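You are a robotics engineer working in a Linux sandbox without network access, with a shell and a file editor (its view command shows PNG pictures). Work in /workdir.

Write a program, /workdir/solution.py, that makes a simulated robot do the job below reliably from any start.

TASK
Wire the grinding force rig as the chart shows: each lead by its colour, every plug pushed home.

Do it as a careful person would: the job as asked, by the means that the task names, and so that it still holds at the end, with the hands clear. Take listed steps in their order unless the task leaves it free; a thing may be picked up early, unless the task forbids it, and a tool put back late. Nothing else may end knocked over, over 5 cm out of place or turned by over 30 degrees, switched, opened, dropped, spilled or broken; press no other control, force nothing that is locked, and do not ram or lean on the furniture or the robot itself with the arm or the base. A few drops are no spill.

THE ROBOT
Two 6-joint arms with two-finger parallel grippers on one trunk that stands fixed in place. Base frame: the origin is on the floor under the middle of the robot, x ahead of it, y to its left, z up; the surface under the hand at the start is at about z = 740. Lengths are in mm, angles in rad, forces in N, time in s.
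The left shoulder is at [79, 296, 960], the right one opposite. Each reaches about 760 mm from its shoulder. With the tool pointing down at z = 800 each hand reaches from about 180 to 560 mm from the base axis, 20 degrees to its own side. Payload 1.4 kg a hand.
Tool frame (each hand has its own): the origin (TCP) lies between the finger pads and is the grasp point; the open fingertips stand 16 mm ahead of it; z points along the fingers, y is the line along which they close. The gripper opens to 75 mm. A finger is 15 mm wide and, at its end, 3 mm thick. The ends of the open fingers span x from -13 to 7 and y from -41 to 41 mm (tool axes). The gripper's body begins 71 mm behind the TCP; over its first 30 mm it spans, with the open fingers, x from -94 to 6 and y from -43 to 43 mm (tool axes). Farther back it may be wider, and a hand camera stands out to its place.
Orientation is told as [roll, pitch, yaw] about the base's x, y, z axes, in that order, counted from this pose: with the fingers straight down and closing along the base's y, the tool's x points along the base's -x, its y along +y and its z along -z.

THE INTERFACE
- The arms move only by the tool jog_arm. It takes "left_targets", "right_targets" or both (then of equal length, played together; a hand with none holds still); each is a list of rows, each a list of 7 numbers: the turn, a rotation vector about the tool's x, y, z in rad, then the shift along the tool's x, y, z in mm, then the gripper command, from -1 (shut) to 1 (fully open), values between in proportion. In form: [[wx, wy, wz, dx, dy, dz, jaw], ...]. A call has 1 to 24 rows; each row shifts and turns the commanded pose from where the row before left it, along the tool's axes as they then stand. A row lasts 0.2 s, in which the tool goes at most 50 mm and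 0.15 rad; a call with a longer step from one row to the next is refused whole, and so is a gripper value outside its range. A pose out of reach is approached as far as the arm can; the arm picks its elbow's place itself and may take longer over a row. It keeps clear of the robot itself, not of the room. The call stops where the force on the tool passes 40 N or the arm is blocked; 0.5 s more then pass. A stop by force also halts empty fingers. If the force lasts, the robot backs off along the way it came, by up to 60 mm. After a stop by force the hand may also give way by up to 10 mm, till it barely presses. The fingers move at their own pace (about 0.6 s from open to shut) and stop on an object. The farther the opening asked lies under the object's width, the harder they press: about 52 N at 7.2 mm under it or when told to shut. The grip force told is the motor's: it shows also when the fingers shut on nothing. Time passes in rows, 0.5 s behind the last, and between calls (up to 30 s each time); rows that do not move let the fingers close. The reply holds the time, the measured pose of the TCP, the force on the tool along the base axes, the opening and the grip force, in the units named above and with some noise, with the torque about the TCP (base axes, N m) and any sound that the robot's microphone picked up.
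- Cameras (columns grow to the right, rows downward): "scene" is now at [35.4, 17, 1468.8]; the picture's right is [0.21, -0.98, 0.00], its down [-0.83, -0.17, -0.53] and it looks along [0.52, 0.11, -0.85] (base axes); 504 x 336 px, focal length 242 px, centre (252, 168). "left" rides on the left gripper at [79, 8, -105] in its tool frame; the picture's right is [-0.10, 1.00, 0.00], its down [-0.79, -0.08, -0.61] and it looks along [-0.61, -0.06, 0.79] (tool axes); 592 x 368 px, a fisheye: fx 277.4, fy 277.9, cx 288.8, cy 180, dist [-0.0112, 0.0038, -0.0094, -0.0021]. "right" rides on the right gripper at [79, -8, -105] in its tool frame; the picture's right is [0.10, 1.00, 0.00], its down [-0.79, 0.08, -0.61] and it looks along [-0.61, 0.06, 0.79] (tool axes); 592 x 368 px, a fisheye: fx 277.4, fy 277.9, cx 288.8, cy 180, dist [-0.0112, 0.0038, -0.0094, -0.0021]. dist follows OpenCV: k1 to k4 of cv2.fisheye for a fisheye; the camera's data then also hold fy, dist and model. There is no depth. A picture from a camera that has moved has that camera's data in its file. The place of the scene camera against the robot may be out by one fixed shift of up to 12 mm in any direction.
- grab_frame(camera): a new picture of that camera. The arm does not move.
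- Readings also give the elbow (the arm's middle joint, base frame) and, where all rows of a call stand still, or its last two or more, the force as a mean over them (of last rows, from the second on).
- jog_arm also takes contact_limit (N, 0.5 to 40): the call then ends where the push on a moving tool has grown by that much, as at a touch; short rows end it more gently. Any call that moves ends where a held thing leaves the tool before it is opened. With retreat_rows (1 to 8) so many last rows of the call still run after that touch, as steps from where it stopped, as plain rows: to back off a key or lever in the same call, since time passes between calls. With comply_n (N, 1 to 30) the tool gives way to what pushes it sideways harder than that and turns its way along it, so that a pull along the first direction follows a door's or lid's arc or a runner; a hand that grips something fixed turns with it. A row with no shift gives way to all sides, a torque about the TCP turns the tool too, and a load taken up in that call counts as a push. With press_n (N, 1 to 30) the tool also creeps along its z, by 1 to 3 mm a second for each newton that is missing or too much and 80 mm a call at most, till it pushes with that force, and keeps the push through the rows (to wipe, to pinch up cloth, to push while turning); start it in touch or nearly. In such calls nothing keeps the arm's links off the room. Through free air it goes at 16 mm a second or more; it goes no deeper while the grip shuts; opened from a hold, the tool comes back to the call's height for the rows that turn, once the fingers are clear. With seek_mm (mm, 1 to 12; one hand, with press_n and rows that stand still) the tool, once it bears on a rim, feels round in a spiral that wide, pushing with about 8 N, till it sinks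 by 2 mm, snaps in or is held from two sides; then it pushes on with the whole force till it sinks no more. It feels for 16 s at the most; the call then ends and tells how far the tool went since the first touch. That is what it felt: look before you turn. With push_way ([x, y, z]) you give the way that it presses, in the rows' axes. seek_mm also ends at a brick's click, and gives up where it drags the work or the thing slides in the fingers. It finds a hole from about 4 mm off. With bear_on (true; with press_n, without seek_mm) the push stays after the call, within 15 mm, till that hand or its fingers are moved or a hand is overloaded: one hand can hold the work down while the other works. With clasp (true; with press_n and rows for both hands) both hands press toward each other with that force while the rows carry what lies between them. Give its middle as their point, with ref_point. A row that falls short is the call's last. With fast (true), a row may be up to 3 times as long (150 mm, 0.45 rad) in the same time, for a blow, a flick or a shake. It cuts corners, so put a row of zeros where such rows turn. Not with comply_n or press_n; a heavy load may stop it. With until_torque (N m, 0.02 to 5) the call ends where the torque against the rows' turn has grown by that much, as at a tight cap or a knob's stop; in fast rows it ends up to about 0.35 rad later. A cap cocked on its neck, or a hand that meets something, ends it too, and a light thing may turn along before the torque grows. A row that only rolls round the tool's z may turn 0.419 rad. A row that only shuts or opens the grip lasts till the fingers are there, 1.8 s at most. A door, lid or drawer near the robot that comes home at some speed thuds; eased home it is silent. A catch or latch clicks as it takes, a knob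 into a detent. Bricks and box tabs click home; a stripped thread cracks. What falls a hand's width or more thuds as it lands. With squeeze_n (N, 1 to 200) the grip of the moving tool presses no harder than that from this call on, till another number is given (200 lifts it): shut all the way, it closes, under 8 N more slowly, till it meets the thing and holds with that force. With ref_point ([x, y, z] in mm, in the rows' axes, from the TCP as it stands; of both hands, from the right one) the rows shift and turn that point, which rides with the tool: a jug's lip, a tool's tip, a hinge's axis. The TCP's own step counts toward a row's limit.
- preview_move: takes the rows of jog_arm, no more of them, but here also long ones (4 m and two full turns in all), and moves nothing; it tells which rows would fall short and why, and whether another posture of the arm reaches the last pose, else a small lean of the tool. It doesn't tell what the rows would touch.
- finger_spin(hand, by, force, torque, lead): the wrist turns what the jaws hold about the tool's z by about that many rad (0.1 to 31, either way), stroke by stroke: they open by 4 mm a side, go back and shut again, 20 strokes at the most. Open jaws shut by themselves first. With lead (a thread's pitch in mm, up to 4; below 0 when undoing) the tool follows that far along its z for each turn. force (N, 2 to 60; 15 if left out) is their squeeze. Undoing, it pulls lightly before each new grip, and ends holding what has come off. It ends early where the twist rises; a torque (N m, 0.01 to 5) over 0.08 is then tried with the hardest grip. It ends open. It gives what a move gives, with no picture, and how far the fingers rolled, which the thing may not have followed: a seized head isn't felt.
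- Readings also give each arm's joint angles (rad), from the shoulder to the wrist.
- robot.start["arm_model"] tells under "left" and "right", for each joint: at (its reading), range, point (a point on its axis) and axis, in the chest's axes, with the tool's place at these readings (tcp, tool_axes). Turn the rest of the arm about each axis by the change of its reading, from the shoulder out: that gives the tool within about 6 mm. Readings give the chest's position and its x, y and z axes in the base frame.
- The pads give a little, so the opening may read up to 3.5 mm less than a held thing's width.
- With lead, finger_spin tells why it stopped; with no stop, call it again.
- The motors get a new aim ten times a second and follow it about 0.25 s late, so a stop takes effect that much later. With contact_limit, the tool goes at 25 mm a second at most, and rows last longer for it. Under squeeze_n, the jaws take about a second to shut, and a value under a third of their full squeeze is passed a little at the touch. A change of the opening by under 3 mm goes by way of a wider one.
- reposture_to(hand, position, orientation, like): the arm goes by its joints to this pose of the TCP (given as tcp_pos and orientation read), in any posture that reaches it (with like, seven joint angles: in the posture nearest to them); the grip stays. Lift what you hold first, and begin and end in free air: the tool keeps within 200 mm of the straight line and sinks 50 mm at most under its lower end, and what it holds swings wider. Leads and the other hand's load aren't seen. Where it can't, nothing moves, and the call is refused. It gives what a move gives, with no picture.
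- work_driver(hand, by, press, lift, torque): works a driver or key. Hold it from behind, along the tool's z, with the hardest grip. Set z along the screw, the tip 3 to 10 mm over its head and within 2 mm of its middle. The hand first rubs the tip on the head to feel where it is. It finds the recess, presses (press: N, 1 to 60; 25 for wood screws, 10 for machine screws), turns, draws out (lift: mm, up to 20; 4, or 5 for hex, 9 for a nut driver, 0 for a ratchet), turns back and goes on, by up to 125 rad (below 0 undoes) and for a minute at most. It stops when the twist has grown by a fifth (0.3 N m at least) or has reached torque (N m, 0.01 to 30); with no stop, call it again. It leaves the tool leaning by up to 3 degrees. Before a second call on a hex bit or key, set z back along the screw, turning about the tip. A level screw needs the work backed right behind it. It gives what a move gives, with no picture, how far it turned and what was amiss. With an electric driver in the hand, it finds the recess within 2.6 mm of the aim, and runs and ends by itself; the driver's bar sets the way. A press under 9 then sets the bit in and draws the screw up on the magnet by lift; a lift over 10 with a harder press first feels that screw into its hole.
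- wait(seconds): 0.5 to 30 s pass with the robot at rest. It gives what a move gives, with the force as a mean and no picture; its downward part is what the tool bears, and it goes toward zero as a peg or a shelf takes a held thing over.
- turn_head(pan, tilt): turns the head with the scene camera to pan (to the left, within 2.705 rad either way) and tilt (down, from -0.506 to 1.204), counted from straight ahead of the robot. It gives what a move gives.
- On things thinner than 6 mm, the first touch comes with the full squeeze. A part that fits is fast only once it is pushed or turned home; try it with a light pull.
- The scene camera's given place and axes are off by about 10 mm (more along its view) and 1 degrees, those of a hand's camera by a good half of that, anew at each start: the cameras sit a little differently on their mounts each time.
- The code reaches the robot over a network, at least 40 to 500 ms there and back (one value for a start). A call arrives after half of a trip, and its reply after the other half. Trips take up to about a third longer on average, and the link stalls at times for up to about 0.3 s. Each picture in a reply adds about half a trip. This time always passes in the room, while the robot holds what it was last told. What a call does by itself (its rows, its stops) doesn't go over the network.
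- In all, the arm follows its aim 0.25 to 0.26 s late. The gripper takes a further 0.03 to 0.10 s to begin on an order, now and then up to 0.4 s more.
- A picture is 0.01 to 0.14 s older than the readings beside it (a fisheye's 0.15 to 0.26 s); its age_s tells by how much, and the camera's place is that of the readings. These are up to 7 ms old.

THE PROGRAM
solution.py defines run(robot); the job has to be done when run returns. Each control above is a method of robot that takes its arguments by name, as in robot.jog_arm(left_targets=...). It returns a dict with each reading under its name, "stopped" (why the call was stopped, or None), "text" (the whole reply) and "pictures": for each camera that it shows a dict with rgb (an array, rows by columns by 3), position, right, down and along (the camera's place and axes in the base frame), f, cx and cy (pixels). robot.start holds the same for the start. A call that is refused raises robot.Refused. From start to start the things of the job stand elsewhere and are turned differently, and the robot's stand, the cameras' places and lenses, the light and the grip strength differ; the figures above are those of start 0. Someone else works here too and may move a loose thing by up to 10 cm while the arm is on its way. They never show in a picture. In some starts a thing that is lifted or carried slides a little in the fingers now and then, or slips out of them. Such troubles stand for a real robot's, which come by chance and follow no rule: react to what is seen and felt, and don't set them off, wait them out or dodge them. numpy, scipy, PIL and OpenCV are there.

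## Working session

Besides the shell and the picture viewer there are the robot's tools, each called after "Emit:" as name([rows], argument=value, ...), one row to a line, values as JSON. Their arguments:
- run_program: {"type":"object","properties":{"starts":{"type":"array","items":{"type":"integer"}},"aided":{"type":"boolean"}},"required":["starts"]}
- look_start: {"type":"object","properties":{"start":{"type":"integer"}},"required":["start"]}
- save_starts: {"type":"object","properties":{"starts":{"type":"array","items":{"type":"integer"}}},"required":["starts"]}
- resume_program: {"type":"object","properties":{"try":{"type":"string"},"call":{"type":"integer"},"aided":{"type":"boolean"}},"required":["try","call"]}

Start 0 reads:
time: 0.0
left_tcp_pos: [319.3, 229.7, 993.5]
left_orientation: [-0.009, 0.004, -0.002]
left_force: [-0.2, 0.7, -0.1]
left_wrist_torque: [0.02, -0.02, 0.0]
left_width: 75.0
left_grip_force: 0.0
left_joint angles: [0.223, 0.152, 0.0, 1.609, 1.382, 1.562, 0.222]
left_elbow: [117.9, 287.1, 1221.1]
right_tcp_pos: [265.7, -64.0, 993.6]
right_orientation: [-0.004, -0.005, 0.005]
right_force: [-1.0, 0.5, 0.3]
right_wrist_torque: [0.02, 0.0, -0.01]
right_width: 75.0
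right_grip_force: 0.1
right_joint angles: [0.761, 0.276, 0.0, 1.454, 1.408, 1.578, 0.756]
right_elbow: [126.9, -237.0, 1214.0]
chest position: [-0.0, -0.1, 960.1]
chest axes: [[1.0, 0.0, 0.0], [0.0, 1.0, 0.0], [0.0, 0.0, 1.0]]
head pan, tilt: [0.206, 1.014]
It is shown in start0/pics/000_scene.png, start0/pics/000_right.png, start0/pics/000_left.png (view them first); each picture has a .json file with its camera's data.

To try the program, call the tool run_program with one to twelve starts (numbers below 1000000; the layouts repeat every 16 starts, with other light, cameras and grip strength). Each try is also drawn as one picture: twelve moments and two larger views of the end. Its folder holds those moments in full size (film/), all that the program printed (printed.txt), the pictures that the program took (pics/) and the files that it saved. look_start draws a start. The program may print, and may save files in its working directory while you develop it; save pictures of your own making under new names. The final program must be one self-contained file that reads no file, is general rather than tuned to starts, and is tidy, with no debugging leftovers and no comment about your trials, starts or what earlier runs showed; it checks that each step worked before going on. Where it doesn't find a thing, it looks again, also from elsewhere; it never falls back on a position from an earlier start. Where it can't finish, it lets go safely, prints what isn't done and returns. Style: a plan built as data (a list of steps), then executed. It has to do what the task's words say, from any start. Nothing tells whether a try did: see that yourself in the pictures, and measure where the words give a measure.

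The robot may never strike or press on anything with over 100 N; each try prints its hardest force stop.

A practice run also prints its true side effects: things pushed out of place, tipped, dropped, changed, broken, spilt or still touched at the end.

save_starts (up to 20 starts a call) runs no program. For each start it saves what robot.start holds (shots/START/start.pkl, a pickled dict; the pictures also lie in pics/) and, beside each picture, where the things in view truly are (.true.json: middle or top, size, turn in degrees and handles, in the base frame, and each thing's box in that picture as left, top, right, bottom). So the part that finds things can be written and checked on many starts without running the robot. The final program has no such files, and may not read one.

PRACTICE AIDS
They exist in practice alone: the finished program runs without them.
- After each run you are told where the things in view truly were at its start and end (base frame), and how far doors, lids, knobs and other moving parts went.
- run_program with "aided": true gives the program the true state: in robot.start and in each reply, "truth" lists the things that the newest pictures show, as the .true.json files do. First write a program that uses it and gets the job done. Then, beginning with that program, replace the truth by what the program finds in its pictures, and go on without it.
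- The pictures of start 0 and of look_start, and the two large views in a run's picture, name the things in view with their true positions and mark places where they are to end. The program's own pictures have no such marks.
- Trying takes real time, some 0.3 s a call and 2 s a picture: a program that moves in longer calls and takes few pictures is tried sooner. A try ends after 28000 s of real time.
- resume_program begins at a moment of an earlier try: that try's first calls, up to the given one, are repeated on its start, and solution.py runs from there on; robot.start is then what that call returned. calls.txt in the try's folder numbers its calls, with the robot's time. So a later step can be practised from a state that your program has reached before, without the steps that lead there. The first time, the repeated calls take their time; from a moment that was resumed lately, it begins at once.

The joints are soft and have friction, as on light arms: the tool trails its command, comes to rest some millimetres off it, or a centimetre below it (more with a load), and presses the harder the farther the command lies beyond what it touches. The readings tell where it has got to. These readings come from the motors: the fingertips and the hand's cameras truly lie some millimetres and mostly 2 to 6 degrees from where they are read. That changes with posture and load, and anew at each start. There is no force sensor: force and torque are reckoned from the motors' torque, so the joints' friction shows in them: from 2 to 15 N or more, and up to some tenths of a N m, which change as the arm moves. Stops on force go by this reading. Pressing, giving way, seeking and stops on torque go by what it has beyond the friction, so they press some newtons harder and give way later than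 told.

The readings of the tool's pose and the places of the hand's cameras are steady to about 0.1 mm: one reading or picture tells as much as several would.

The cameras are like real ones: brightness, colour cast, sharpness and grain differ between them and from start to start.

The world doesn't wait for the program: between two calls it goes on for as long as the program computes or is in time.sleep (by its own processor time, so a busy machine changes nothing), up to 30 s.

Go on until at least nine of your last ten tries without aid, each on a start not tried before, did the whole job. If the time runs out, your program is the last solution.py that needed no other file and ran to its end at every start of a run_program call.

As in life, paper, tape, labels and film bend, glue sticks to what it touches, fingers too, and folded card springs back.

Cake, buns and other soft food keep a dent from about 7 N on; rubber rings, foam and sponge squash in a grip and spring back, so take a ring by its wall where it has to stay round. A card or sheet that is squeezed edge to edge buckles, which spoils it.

```bash
cd /workdir; ls -laR . | head -50; cat start0/pics/*.json; nproc; free -g; python3 -c "import cv2, scipy, numpy; print(cv2.__version__, scipy.__version__, numpy.__version__)"; pip list 2>/dev/null
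```

```text
.:
total 16
drwxr-xr-x  4 agent agent 4096 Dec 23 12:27 .
drwxr-xr-x 22 root  root  4096 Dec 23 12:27 ..
drwxr-xr-x  2 agent agent 4096 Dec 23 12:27 pics
drwxr-xr-x  3 agent agent 4096 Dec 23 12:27 start0

./pics:
total 8
drwxr-xr-x 2 agent agent 4096 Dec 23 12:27 .
drwxr-xr-x 4 agent agent 4096 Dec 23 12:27 ..

./start0:
total 12
drwxr-xr-x 3 agent agent 4096 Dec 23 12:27 .
drwxr-xr-x 4 agent agent 4096 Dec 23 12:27 ..
drwxr-xr-x 2 agent agent 4096 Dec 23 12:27 pics

./start0/pics:
total 860
drwxr-xr-x 2 agent agent   4096 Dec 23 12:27 .
drwxr-xr-x 3 agent agent   4096 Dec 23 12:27 ..
-rw-r--r-- 1 agent agent    274 Jan  1  1970 000_left.json
-rw-r--r-- 1 agent agent 306526 Jan  1  1970 000_left.png
-rw-r--r-- 1 agent agent    275 Jan  1  1970 000_right.json
-rw-r--r-- 1 agent agent 299233 Jan  1  1970 000_right.png
-rw-r--r-- 1 agent agent    191 Jan  1  1970 000_scene.json
-rw-r--r-- 1 agent agent 249130 Jan  1  1970 000_scene.png
{"position": [240.7, 238.1, 1098.2], "right": [0.099, 0.9951, -0.0081], "down": [0.7887, -0.0735, 0.6104], "along": [0.6068, -0.0668, -0.792], "f": 277.4, "cx": 288.8, "cy": 180.0, "fy": 277.9, "dist": [-0.0112, 0.0038, -0.0094, -0.0021], "model": "fisheye", "age_s": 0.232}{"position": [185.8, -71.0, 1097.9], "right": [-0.1018, 0.9948, -0.0049], "down": [0.7821, 0.0831, 0.6176], "along": [0.6147, 0.0591, -0.7866], "f": 277.4, "cx": 288.8, "cy": 180.0, "fy": 277.9, "dist": [-0.0112, 0.0038, -0.0094, -0.0021], "model": "fisheye", "age_s": 0.194}{"position": [35.4, 17.0, 1468.8], "right": [0.2052, -0.9787, 0.0], "down": [-0.831, -0.1742, -0.5284], "along": [0.5171, 0.1084, -0.849], "f": 242.2, "cx": 252.0, "cy": 168.0, "age_s": 0.02}2
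               total        used        free      shared  buff/cache   available
Mem:               3           0           3           0           0           3
Swap:              0           0           0
4.12.0 1.16.1 2.3.5
```

View /workdir/start0/pics/000_scene.png

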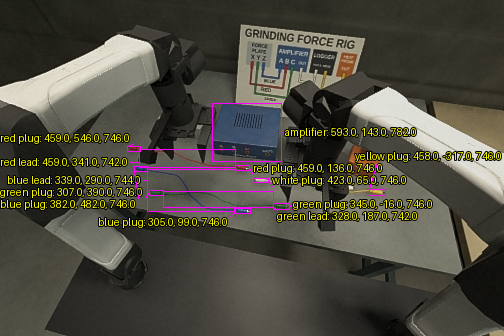

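View /workdir/start0/pics/000_right.png

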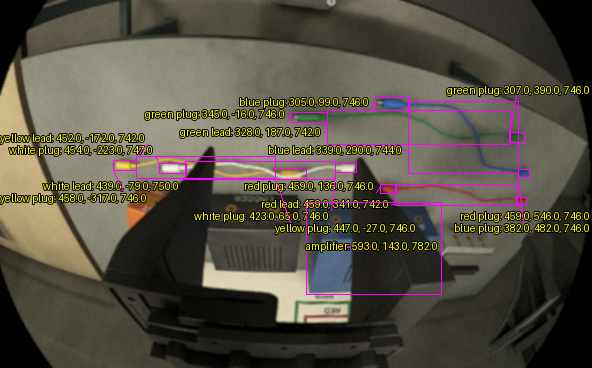

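View /workdir/start0/pics/000_left.png

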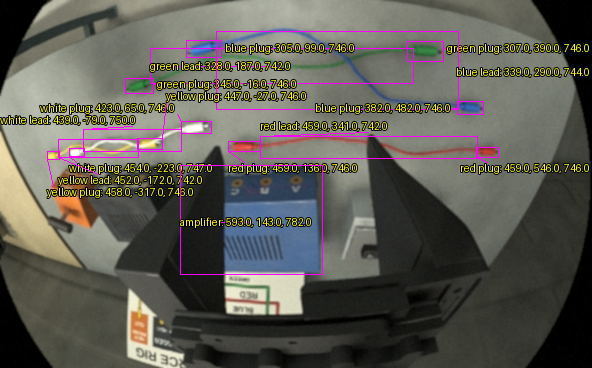

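Emit:
save_starts(starts=[0,1,2,3,4,5,6,7,8,9,10,11,12,13,14,15])

```text
shots/0: start.pkl, pics/000_scene.true.json, pics/000_right.true.json, pics/000_left.true.json
shots/1: start.pkl, pics/000_scene.true.json, pics/000_right.true.json, pics/000_left.true.json
shots/2: start.pkl, pics/000_scene.true.json, pics/000_right.true.json, pics/000_left.true.json
shots/3: start.pkl, pics/000_scene.true.json, pics/000_right.true.json, pics/000_left.true.json
shots/4: start.pkl, pics/000_scene.true.json, pics/000_right.true.json, pics/000_left.true.json
shots/5: start.pkl, pics/000_scene.true.json, pics/000_right.true.json, pics/000_left.true.json
shots/6: start.pkl, pics/000_scene.true.json, pics/000_right.true.json, pics/000_left.true.json
shots/7: start.pkl, pics/000_scene.true.json, pics/000_right.true.json, pics/000_left.true.json
shots/8: start.pkl, pics/000_scene.true.json, pics/000_right.true.json, pics/000_left.true.json
shots/9: start.pkl, pics/000_scene.true.json, pics/000_right.true.json, pics/000_left.true.json
shots/10: start.pkl, pics/000_scene.true.json, pics/000_right.true.json, pics/000_left.true.json
shots/11: start.pkl, pics/000_scene.true.json, pics/000_right.true.json, pics/000_left.true.json
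shots/12: start.pkl, pics/000_scene.true.json, pics/000_right.true.json, pics/000_left.true.json
shots/13: start.pkl, pics/000_scene.true.json, pics/000_right.true.json, pics/000_left.true.json
shots/14: start.pkl, pics/000_scene.true.json, pics/000_right.true.json, pics/000_left.true.json
shots/15: start.pkl, pics/000_scene.true.json, pics/000_right.true.json, pics/000_left.true.json
```

```bash
cd /workdir; ls -R shots/0; cat shots/0/pics/000_scene.true.json; echo; cat shots/0/pics/000_left.true.json; python3 -c "
import pickle
d=pickle.load(open('shots/0/start.pkl','rb'))
for k,v in d.items():
    if k=='pictures':
        for c,p in v.items(): print(c,{a:(b if a!='rgb' else b.shape) for a,b in p.items()})
    else: print(k,repr(v))
"
```

```text
shots/0:
pics
start.pkl

shots/0/pics:
000_left.json
000_left.png
000_left.true.json
000_right.json
000_right.png
000_right.true.json
000_scene.json
000_scene.png
000_scene.true.json
{"time_s": 0.0, "things": [{"name": "red lead", "centre": [459.0, 341.0, 742.0], "corners": [[459.0, 523.0, 746.0], [459.0, 159.0, 746.0], [459.0, 159.0, 746.0], [459.0, 523.0, 746.0]], "top_z": 746.0, "box": [139, 149, 235, 167]}, {"name": "red plug", "centre": [459.0, 546.0, 746.0], "size": [14.0, 14.0, 50.0], "yaw": 0.0, "tilt": 90, "foot_top_z": [737.0, 756.0], "box": [127, 146, 140, 151]}, {"name": "red plug", "centre": [459.0, 136.0, 746.0], "size": [14.0, 14.0, 50.0], "yaw": 0.0, "tilt": 90, "foot_top_z": [737.0, 756.0], "box": [235, 165, 249, 170]}, {"name": "green lead", "centre": [328.0, 187.0, 742.0], "corners": [[309.0, 367.0, 746.0], [309.0, 367.0, 746.0], [342.0, 6.0, 746.0], [342.0, 6.0, 746.0]], "top_z": 746.0, "box": [163, 191, 273, 207]}, {"name": "green plug", "centre": [307.0, 390.0, 746.0], "size": [14.0, 14.0, 50.0], "yaw":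 4.0, "tilt": 90, "foot_top_z": [737.0, 756.0], "box": [149, 190, 163, 195]}, {"name": "green plug", "centre": [345.0, -16.0, 746.0], "size": [14.0, 14.0, 50.0], "yaw": 6.0, "tilt": 90, "foot_top_z": [737.0, 756.0], "box": [273, 203, 289, 209]}, {"name": "blue lead", "centre": [339.0, 290.0, 744.0], "corners": [[382.0, 459.0, 746.0], [302.0, 122.0, 746.0], [302.0, 122.0, 746.0], [382.0, 459.0, 746.0]], "top_z": 746.0, "box": [147, 169, 235, 211]}, {"name": "blue plug", "centre": [382.0, 482.0, 746.0], "size": [14.0, 14.0, 50.0], "yaw": 0.0, "tilt": 90, "foot_top_z": [737.0, 756.0], "box": [134, 166, 147, 171]}, {"name": "blue plug", "centre": [305.0, 99.0, 746.0], "size": [14.0, 14.0, 50.0], "yaw": 6.0, "tilt": 90, "foot_top_z": [737.0, 756.0], "box": [234, 208, 250, 213]}, {"name": "white lead", "centre": [439.0, -79.0, 750.0], "corners": [[425.0, 42.0, 747.0], [425.0, 42.0, 747.0], [452.0, -201.0, 747.0], [452.0, -201.0, 747.0]], "top_z": 757.0}, {"name": "white plug", "centre": [423.0, 65.0, 746.0], "size": [14.0, 14.0, 50.0], "yaw": 6.0, "tilt": 90, "foot_top_z": [737.0, 756.0], "box": [253, 178, 268, 182]}, {"name": "white plug", "centre": [454.0, -223.0, 747.0], "size": [14.0, 14.0, 50.0], "yaw": 5.0, "tilt": 90, "foot_top_z": [737.0, 756.0]}, {"name": "yellow lead", "centre": [452.0, -172.0, 742.0], "corners": [[447.0, -50.0, 746.0], [447.0, -50.0, 746.0], [457.0, -294.0, 746.0], [457.0, -294.0, 746.0]], "top_z": 746.0}, {"name": "yellow plug", "centre": [447.0, -27.0, 746.0], "size": [14.0, 14.0, 50.0], "yaw": 2.0, "tilt": 90, "foot_top_z": [737.0, 756.0]}, {"name": "yellow plug", "centre": [458.0, -317.0, 746.0], "size": [14.0, 14.0, 50.0], "yaw": 2.0, "tilt": 90, "foot_top_z": [737.0, 756.0], "box": [369, 189, 385, 195]}, {"name": "amplifier", "centre": [593.0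, 143.0, 782.0], "size": [220.0, 180.0, 85.0], "yaw": -86.0, "tilt": 0, "foot_top_z": [740.0, 825.0], "box": [212, 103, 281, 161]}]}
{"time_s": 0.0, "things": [{"name": "red lead", "centre": [459.0, 341.0, 742.0], "corners": [[459.0, 523.0, 746.0], [459.0, 159.0, 746.0], [459.0, 159.0, 746.0], [459.0, 523.0, 746.0]], "top_z": 746.0, "box": [260, 136, 477, 158]}, {"name": "red plug", "centre": [459.0, 546.0, 746.0], "size": [14.0, 14.0, 50.0], "yaw": 0.0, "tilt": 90, "foot_top_z": [737.0, 756.0], "box": [476, 147, 498, 157]}, {"name": "red plug", "centre": [459.0, 136.0, 746.0], "size": [14.0, 14.0, 50.0], "yaw": 0.0, "tilt": 90, "foot_top_z": [737.0, 756.0], "box": [228, 141, 260, 151]}, {"name": "green lead", "centre": [328.0, 187.0, 742.0], "corners": [[309.0, 367.0, 746.0], [309.0, 367.0, 746.0], [342.0, 6.0, 746.0], [342.0, 6.0, 746.0]], "top_z": 746.0, "box": [150, 48, 413, 83]}, {"name": "green plug", "centre": [307.0, 390.0, 746.0], "size": [14.0, 14.0, 50.0], "yaw": 4.0, "tilt": 90, "foot_top_z": [737.0, 756.0], "box": [407, 41, 443, 61]}, {"name": "green plug", "centre": [345.0, -16.0, 746.0], "size": [14.0, 14.0, 50.0], "yaw": 6.0, "tilt": 90, "foot_top_z": [737.0, 756.0], "box": [125, 78, 153, 93]}, {"name": "blue lead", "centre": [339.0, 290.0, 744.0], "corners": [[382.0, 459.0, 746.0], [302.0, 122.0, 746.0], [302.0, 122.0, 746.0], [382.0, 459.0, 746.0]], "top_z": 746.0, "box": [216, 31, 458, 109]}, {"name": "blue plug", "centre": [382.0, 482.0, 746.0], "size": [14.0, 14.0, 50.0], "yaw": 0.0, "tilt": 90, "foot_top_z": [737.0, 756.0], "box": [457, 101, 483, 114]}, {"name": "blue plug", "centre": [305.0, 99.0, 746.0], "size": [14.0, 14.0, 50.0], "yaw": 6.0, "tilt": 90, "foot_top_z": [737.0, 756.0], "box": [186, 40, 221, 57]}, {"name": "white lead", "centre": [439.0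, -79.0, 750.0], "corners": [[425.0, 42.0, 747.0], [425.0, 42.0, 747.0], [452.0, -201.0, 747.0], [452.0, -201.0, 747.0]], "top_z": 757.0, "box": [83, 129, 181, 151]}, {"name": "white plug", "centre": [423.0, 65.0, 746.0], "size": [14.0, 14.0, 50.0], "yaw": 6.0, "tilt": 90, "foot_top_z": [737.0, 756.0], "box": [181, 121, 211, 133]}, {"name": "white plug", "centre": [454.0, -223.0, 747.0], "size": [14.0, 14.0, 50.0], "yaw": 5.0, "tilt": 90, "foot_top_z": [737.0, 756.0], "box": [69, 148, 84, 156]}, {"name": "yellow lead", "centre": [452.0, -172.0, 742.0], "corners": [[447.0, -50.0, 746.0], [447.0, -50.0, 746.0], [457.0, -294.0, 746.0], [457.0, -294.0, 746.0]], "top_z": 746.0, "box": [58, 139, 138, 157]}, {"name": "yellow plug", "centre": [447.0, -27.0, 746.0], "size": [14.0, 14.0, 50.0], "yaw": 2.0, "tilt": 90, "foot_top_z": [737.0, 756.0], "box": [137, 138, 162, 149]}, {"name": "yellow plug", "centre": [458.0, -317.0, 746.0], "size": [14.0, 14.0, 50.0], "yaw": 2.0, "tilt": 90, "foot_top_z": [737.0, 756.0], "box": [47, 151, 59, 159]}, {"name": "amplifier", "centre": [593.0, 143.0, 782.0], "size": [220.0, 180.0, 85.0], "yaw": -86.0, "tilt": 0, "foot_top_z": [740.0, 825.0], "box": [180, 165, 322, 274]}]}stopped None
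text 'time: 0.0\nleft_tcp_pos: [319.3, 229.7, 993.5]\nleft_orientation: [-0.009, 0.004, -0.002]\nleft_force: [-0.2, 0.7, -0.1]\nleft_wrist_torque: [0.02, -0.02, 0.0]\nleft_width: 75.0\nleft_grip_force: 0.0\nleft_joint angles: [0.223, 0.152, 0.0, 1.609, 1.382, 1.562, 0.222]\nleft_elbow: [117.9, 287.1, 1221.1]\nright_tcp_pos: [265.7, -64.0, 993.6]\nright_orientation: [-0.004, -0.005, 0.005]\nright_force: [-1.0, 0.5, 0.3]\nright_wrist_torque: [0.02, 0.0, -0.01]\nright_width: 75.0\nright_grip_force: 0.1\nright_joint angles: [0.761, 0.276, 0.0, 1.454, 1.408, 1.578, 0.756]\nright_elbow: [126.9, -237.0, 1214.0]\nchest position: [-0.0, -0.1, 960.1]\nchest axes: [[1.0, 0.0, 0.0], [0.0, 1.0, 0.0], [0.0, 0.0, 1.0]]\nhead pan, tilt: [0.206, 1.014]'
time 0.0
left_tcp_pos [319.3, 229.7, 993.5]
left_orientation [-0.009, 0.004, -0.002]
left_force [-0.2, 0.7, -0.1]
left_wrist_torque [0.02, -0.02, 0.0]
left_width 75.0
left_grip_force 0.0
left_joint angles [0.223, 0.152, 0.0, 1.609, 1.382, 1.562, 0.222]
left_elbow [117.9, 287.1, 1221.1]
right_tcp_pos [265.7, -64.0, 993.6]
right_orientation [-0.004, -0.005, 0.005]
right_force [-1.0, 0.5, 0.3]
right_wrist_torque [0.02, 0.0, -0.01]
right_width 75.0
right_grip_force 0.1
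right_joint angles [0.761, 0.276, 0.0, 1.454, 1.408, 1.578, 0.756]
right_elbow [126.9, -237.0, 1214.0]
chest position [-0.0, -0.1, 960.1]
chest axes [[1.0, 0.0, 0.0], [0.0, 1.0, 0.0], [0.0, 0.0, 1.0]]
head pan, tilt [0.206, 1.014]
scene {'position': array([  35.4,   17. , 1468.8]), 'right': array([ 0.2052, -0.9787,  0.    ]), 'down': array([-0.831 , -0.1742, -0.5284]), 'along': array([ 0.5171,  0.1084, -0.849 ]), 'f': 242.2, 'cx': 252.0, 'cy': 168.0, 'age_s': 0.02, 'rgb': (336, 504, 3)}
right {'position': array([ 185.8,  -71. , 1097.9]), 'right': array([-0.1018,  0.9948, -0.0049]), 'down': array([0.7821, 0.0831, 0.6176]), 'along': array([ 0.6147,  0.0591, -0.7866]), 'f': 277.4, 'cx': 288.8, 'cy': 180.0, 'fy': 277.9, 'dist': array([-0.0112,  0.0038, -0.0094, -0.0021]), 'model': 'fisheye', 'age_s': 0.194, 'rgb': (368, 592, 3)}
left {'position': array([ 240.7,  238.1, 1098.2]), 'right': array([ 0.099 ,  0.9951, -0.0081]), 'down': array([ 0.7887, -0.0735,  0.6104]), 'along': array([ 0.6068, -0.0668, -0.792 ]), 'f': 277.4, 'cx': 288.8, 'cy': 180.0, 'fy': 277.9, 'dist': array([-0.0112,  0.0038, -0.0094, -0.0021]), 'model': 'fisheye', 'age_s': 0.232, 'rgb': (368, 592, 3)}
arm_model {'left': {'at': [0.22393, 0.15115, 0.0, 1.60972, 1.38282, 1.56224, 0.22183], 'range': [[-2.58309, 3.01942], [-1.53589, 2.05949], [0.0, 0.0], [0.03491, 3.05433], [-1.53589, 1.53589], [0.03491, 3.10669], [-2.05949, 2.05949]], 'point': [[60.0, 300.0, -40.9], [79.5, 295.5, 0.0], [79.5, 295.5, 0.0], [118.3, 286.7, 261.0], [363.9, 230.8, 273.6], [402.3, 222.1, 199.6], [363.6, 230.6, 164.3]], 'axis': [[0.0, 0.0, -1.0], [0.222, 0.975, 0.0], [0.0, 0.0, 0.0], [0.222, 0.975, 0.0], [0.222, 0.975, 0.0], [0.975, -0.222, -0.002], [0.0038, 0.008, 1.0]], 'slides': [False, False, False, False, False, False, False], 'tcp':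 [319.1, 229.6, 33.5], 'tool_axes': [[-1.0, 0.0021, 0.0038], [0.0021, 1.0, -0.008], [-0.0038, -0.008, -1.0]]}, 'right': {'at': [0.76079, 0.27611, 0.0, 1.45473, 1.40918, 1.5776, 0.75643], 'range': [[-2.58309, 3.01942], [-1.53589, 2.05949], [0.0, 0.0], [0.03491, 3.05433], [-1.53589, 1.53589], [0.03491, 3.10669], [-2.05949, 2.05949]], 'point': [[60.0, -300.0, -40.9], [74.5, -286.2, 0.0], [74.5, -286.2, 0.0], [126.6, -236.6, 254.0], [308.7, -63.2, 274.2], [337.4, -35.9, 200.3], [309.0, -63.3, 164.9]], 'axis': [[0.0, 0.0, 1.0], [-0.6895, 0.7243, 0.0], [0.0, 0.0, 0.0], [-0.6895, 0.7243, 0.0], [-0.6895, 0.7243, 0.0], [-0.7243, -0.6895, -0.0016], [0.0059, -0.0039, -1.0]], 'slides': [False, False, False, False, False, False, False], 'tcp': [265.8, -64.0, 33.7], 'tool_axes': [[-1.0, -0.0044, -0.0059], [-0.0044, 1.0, -0.0039], [0.0059, -0.0039, -1.0]]}}
```

```bash
cd /workdir; mkdir -p v; python3 -c "
import cv2,numpy as np
for g in range(4):
    ims=[cv2.resize(cv2.imread(f'shots/{i}/pics/000_scene.png'),None,fx=2,fy=2,interpolation=cv2.INTER_CUBIC) for i in range(4*g,4*g+4)]
    cv2.imwrite(f'v/sc{g}.png',np.vstack([np.hstack(ims[:2]),np.hstack(ims[2:])]))
"
```

```text
(no output)
```

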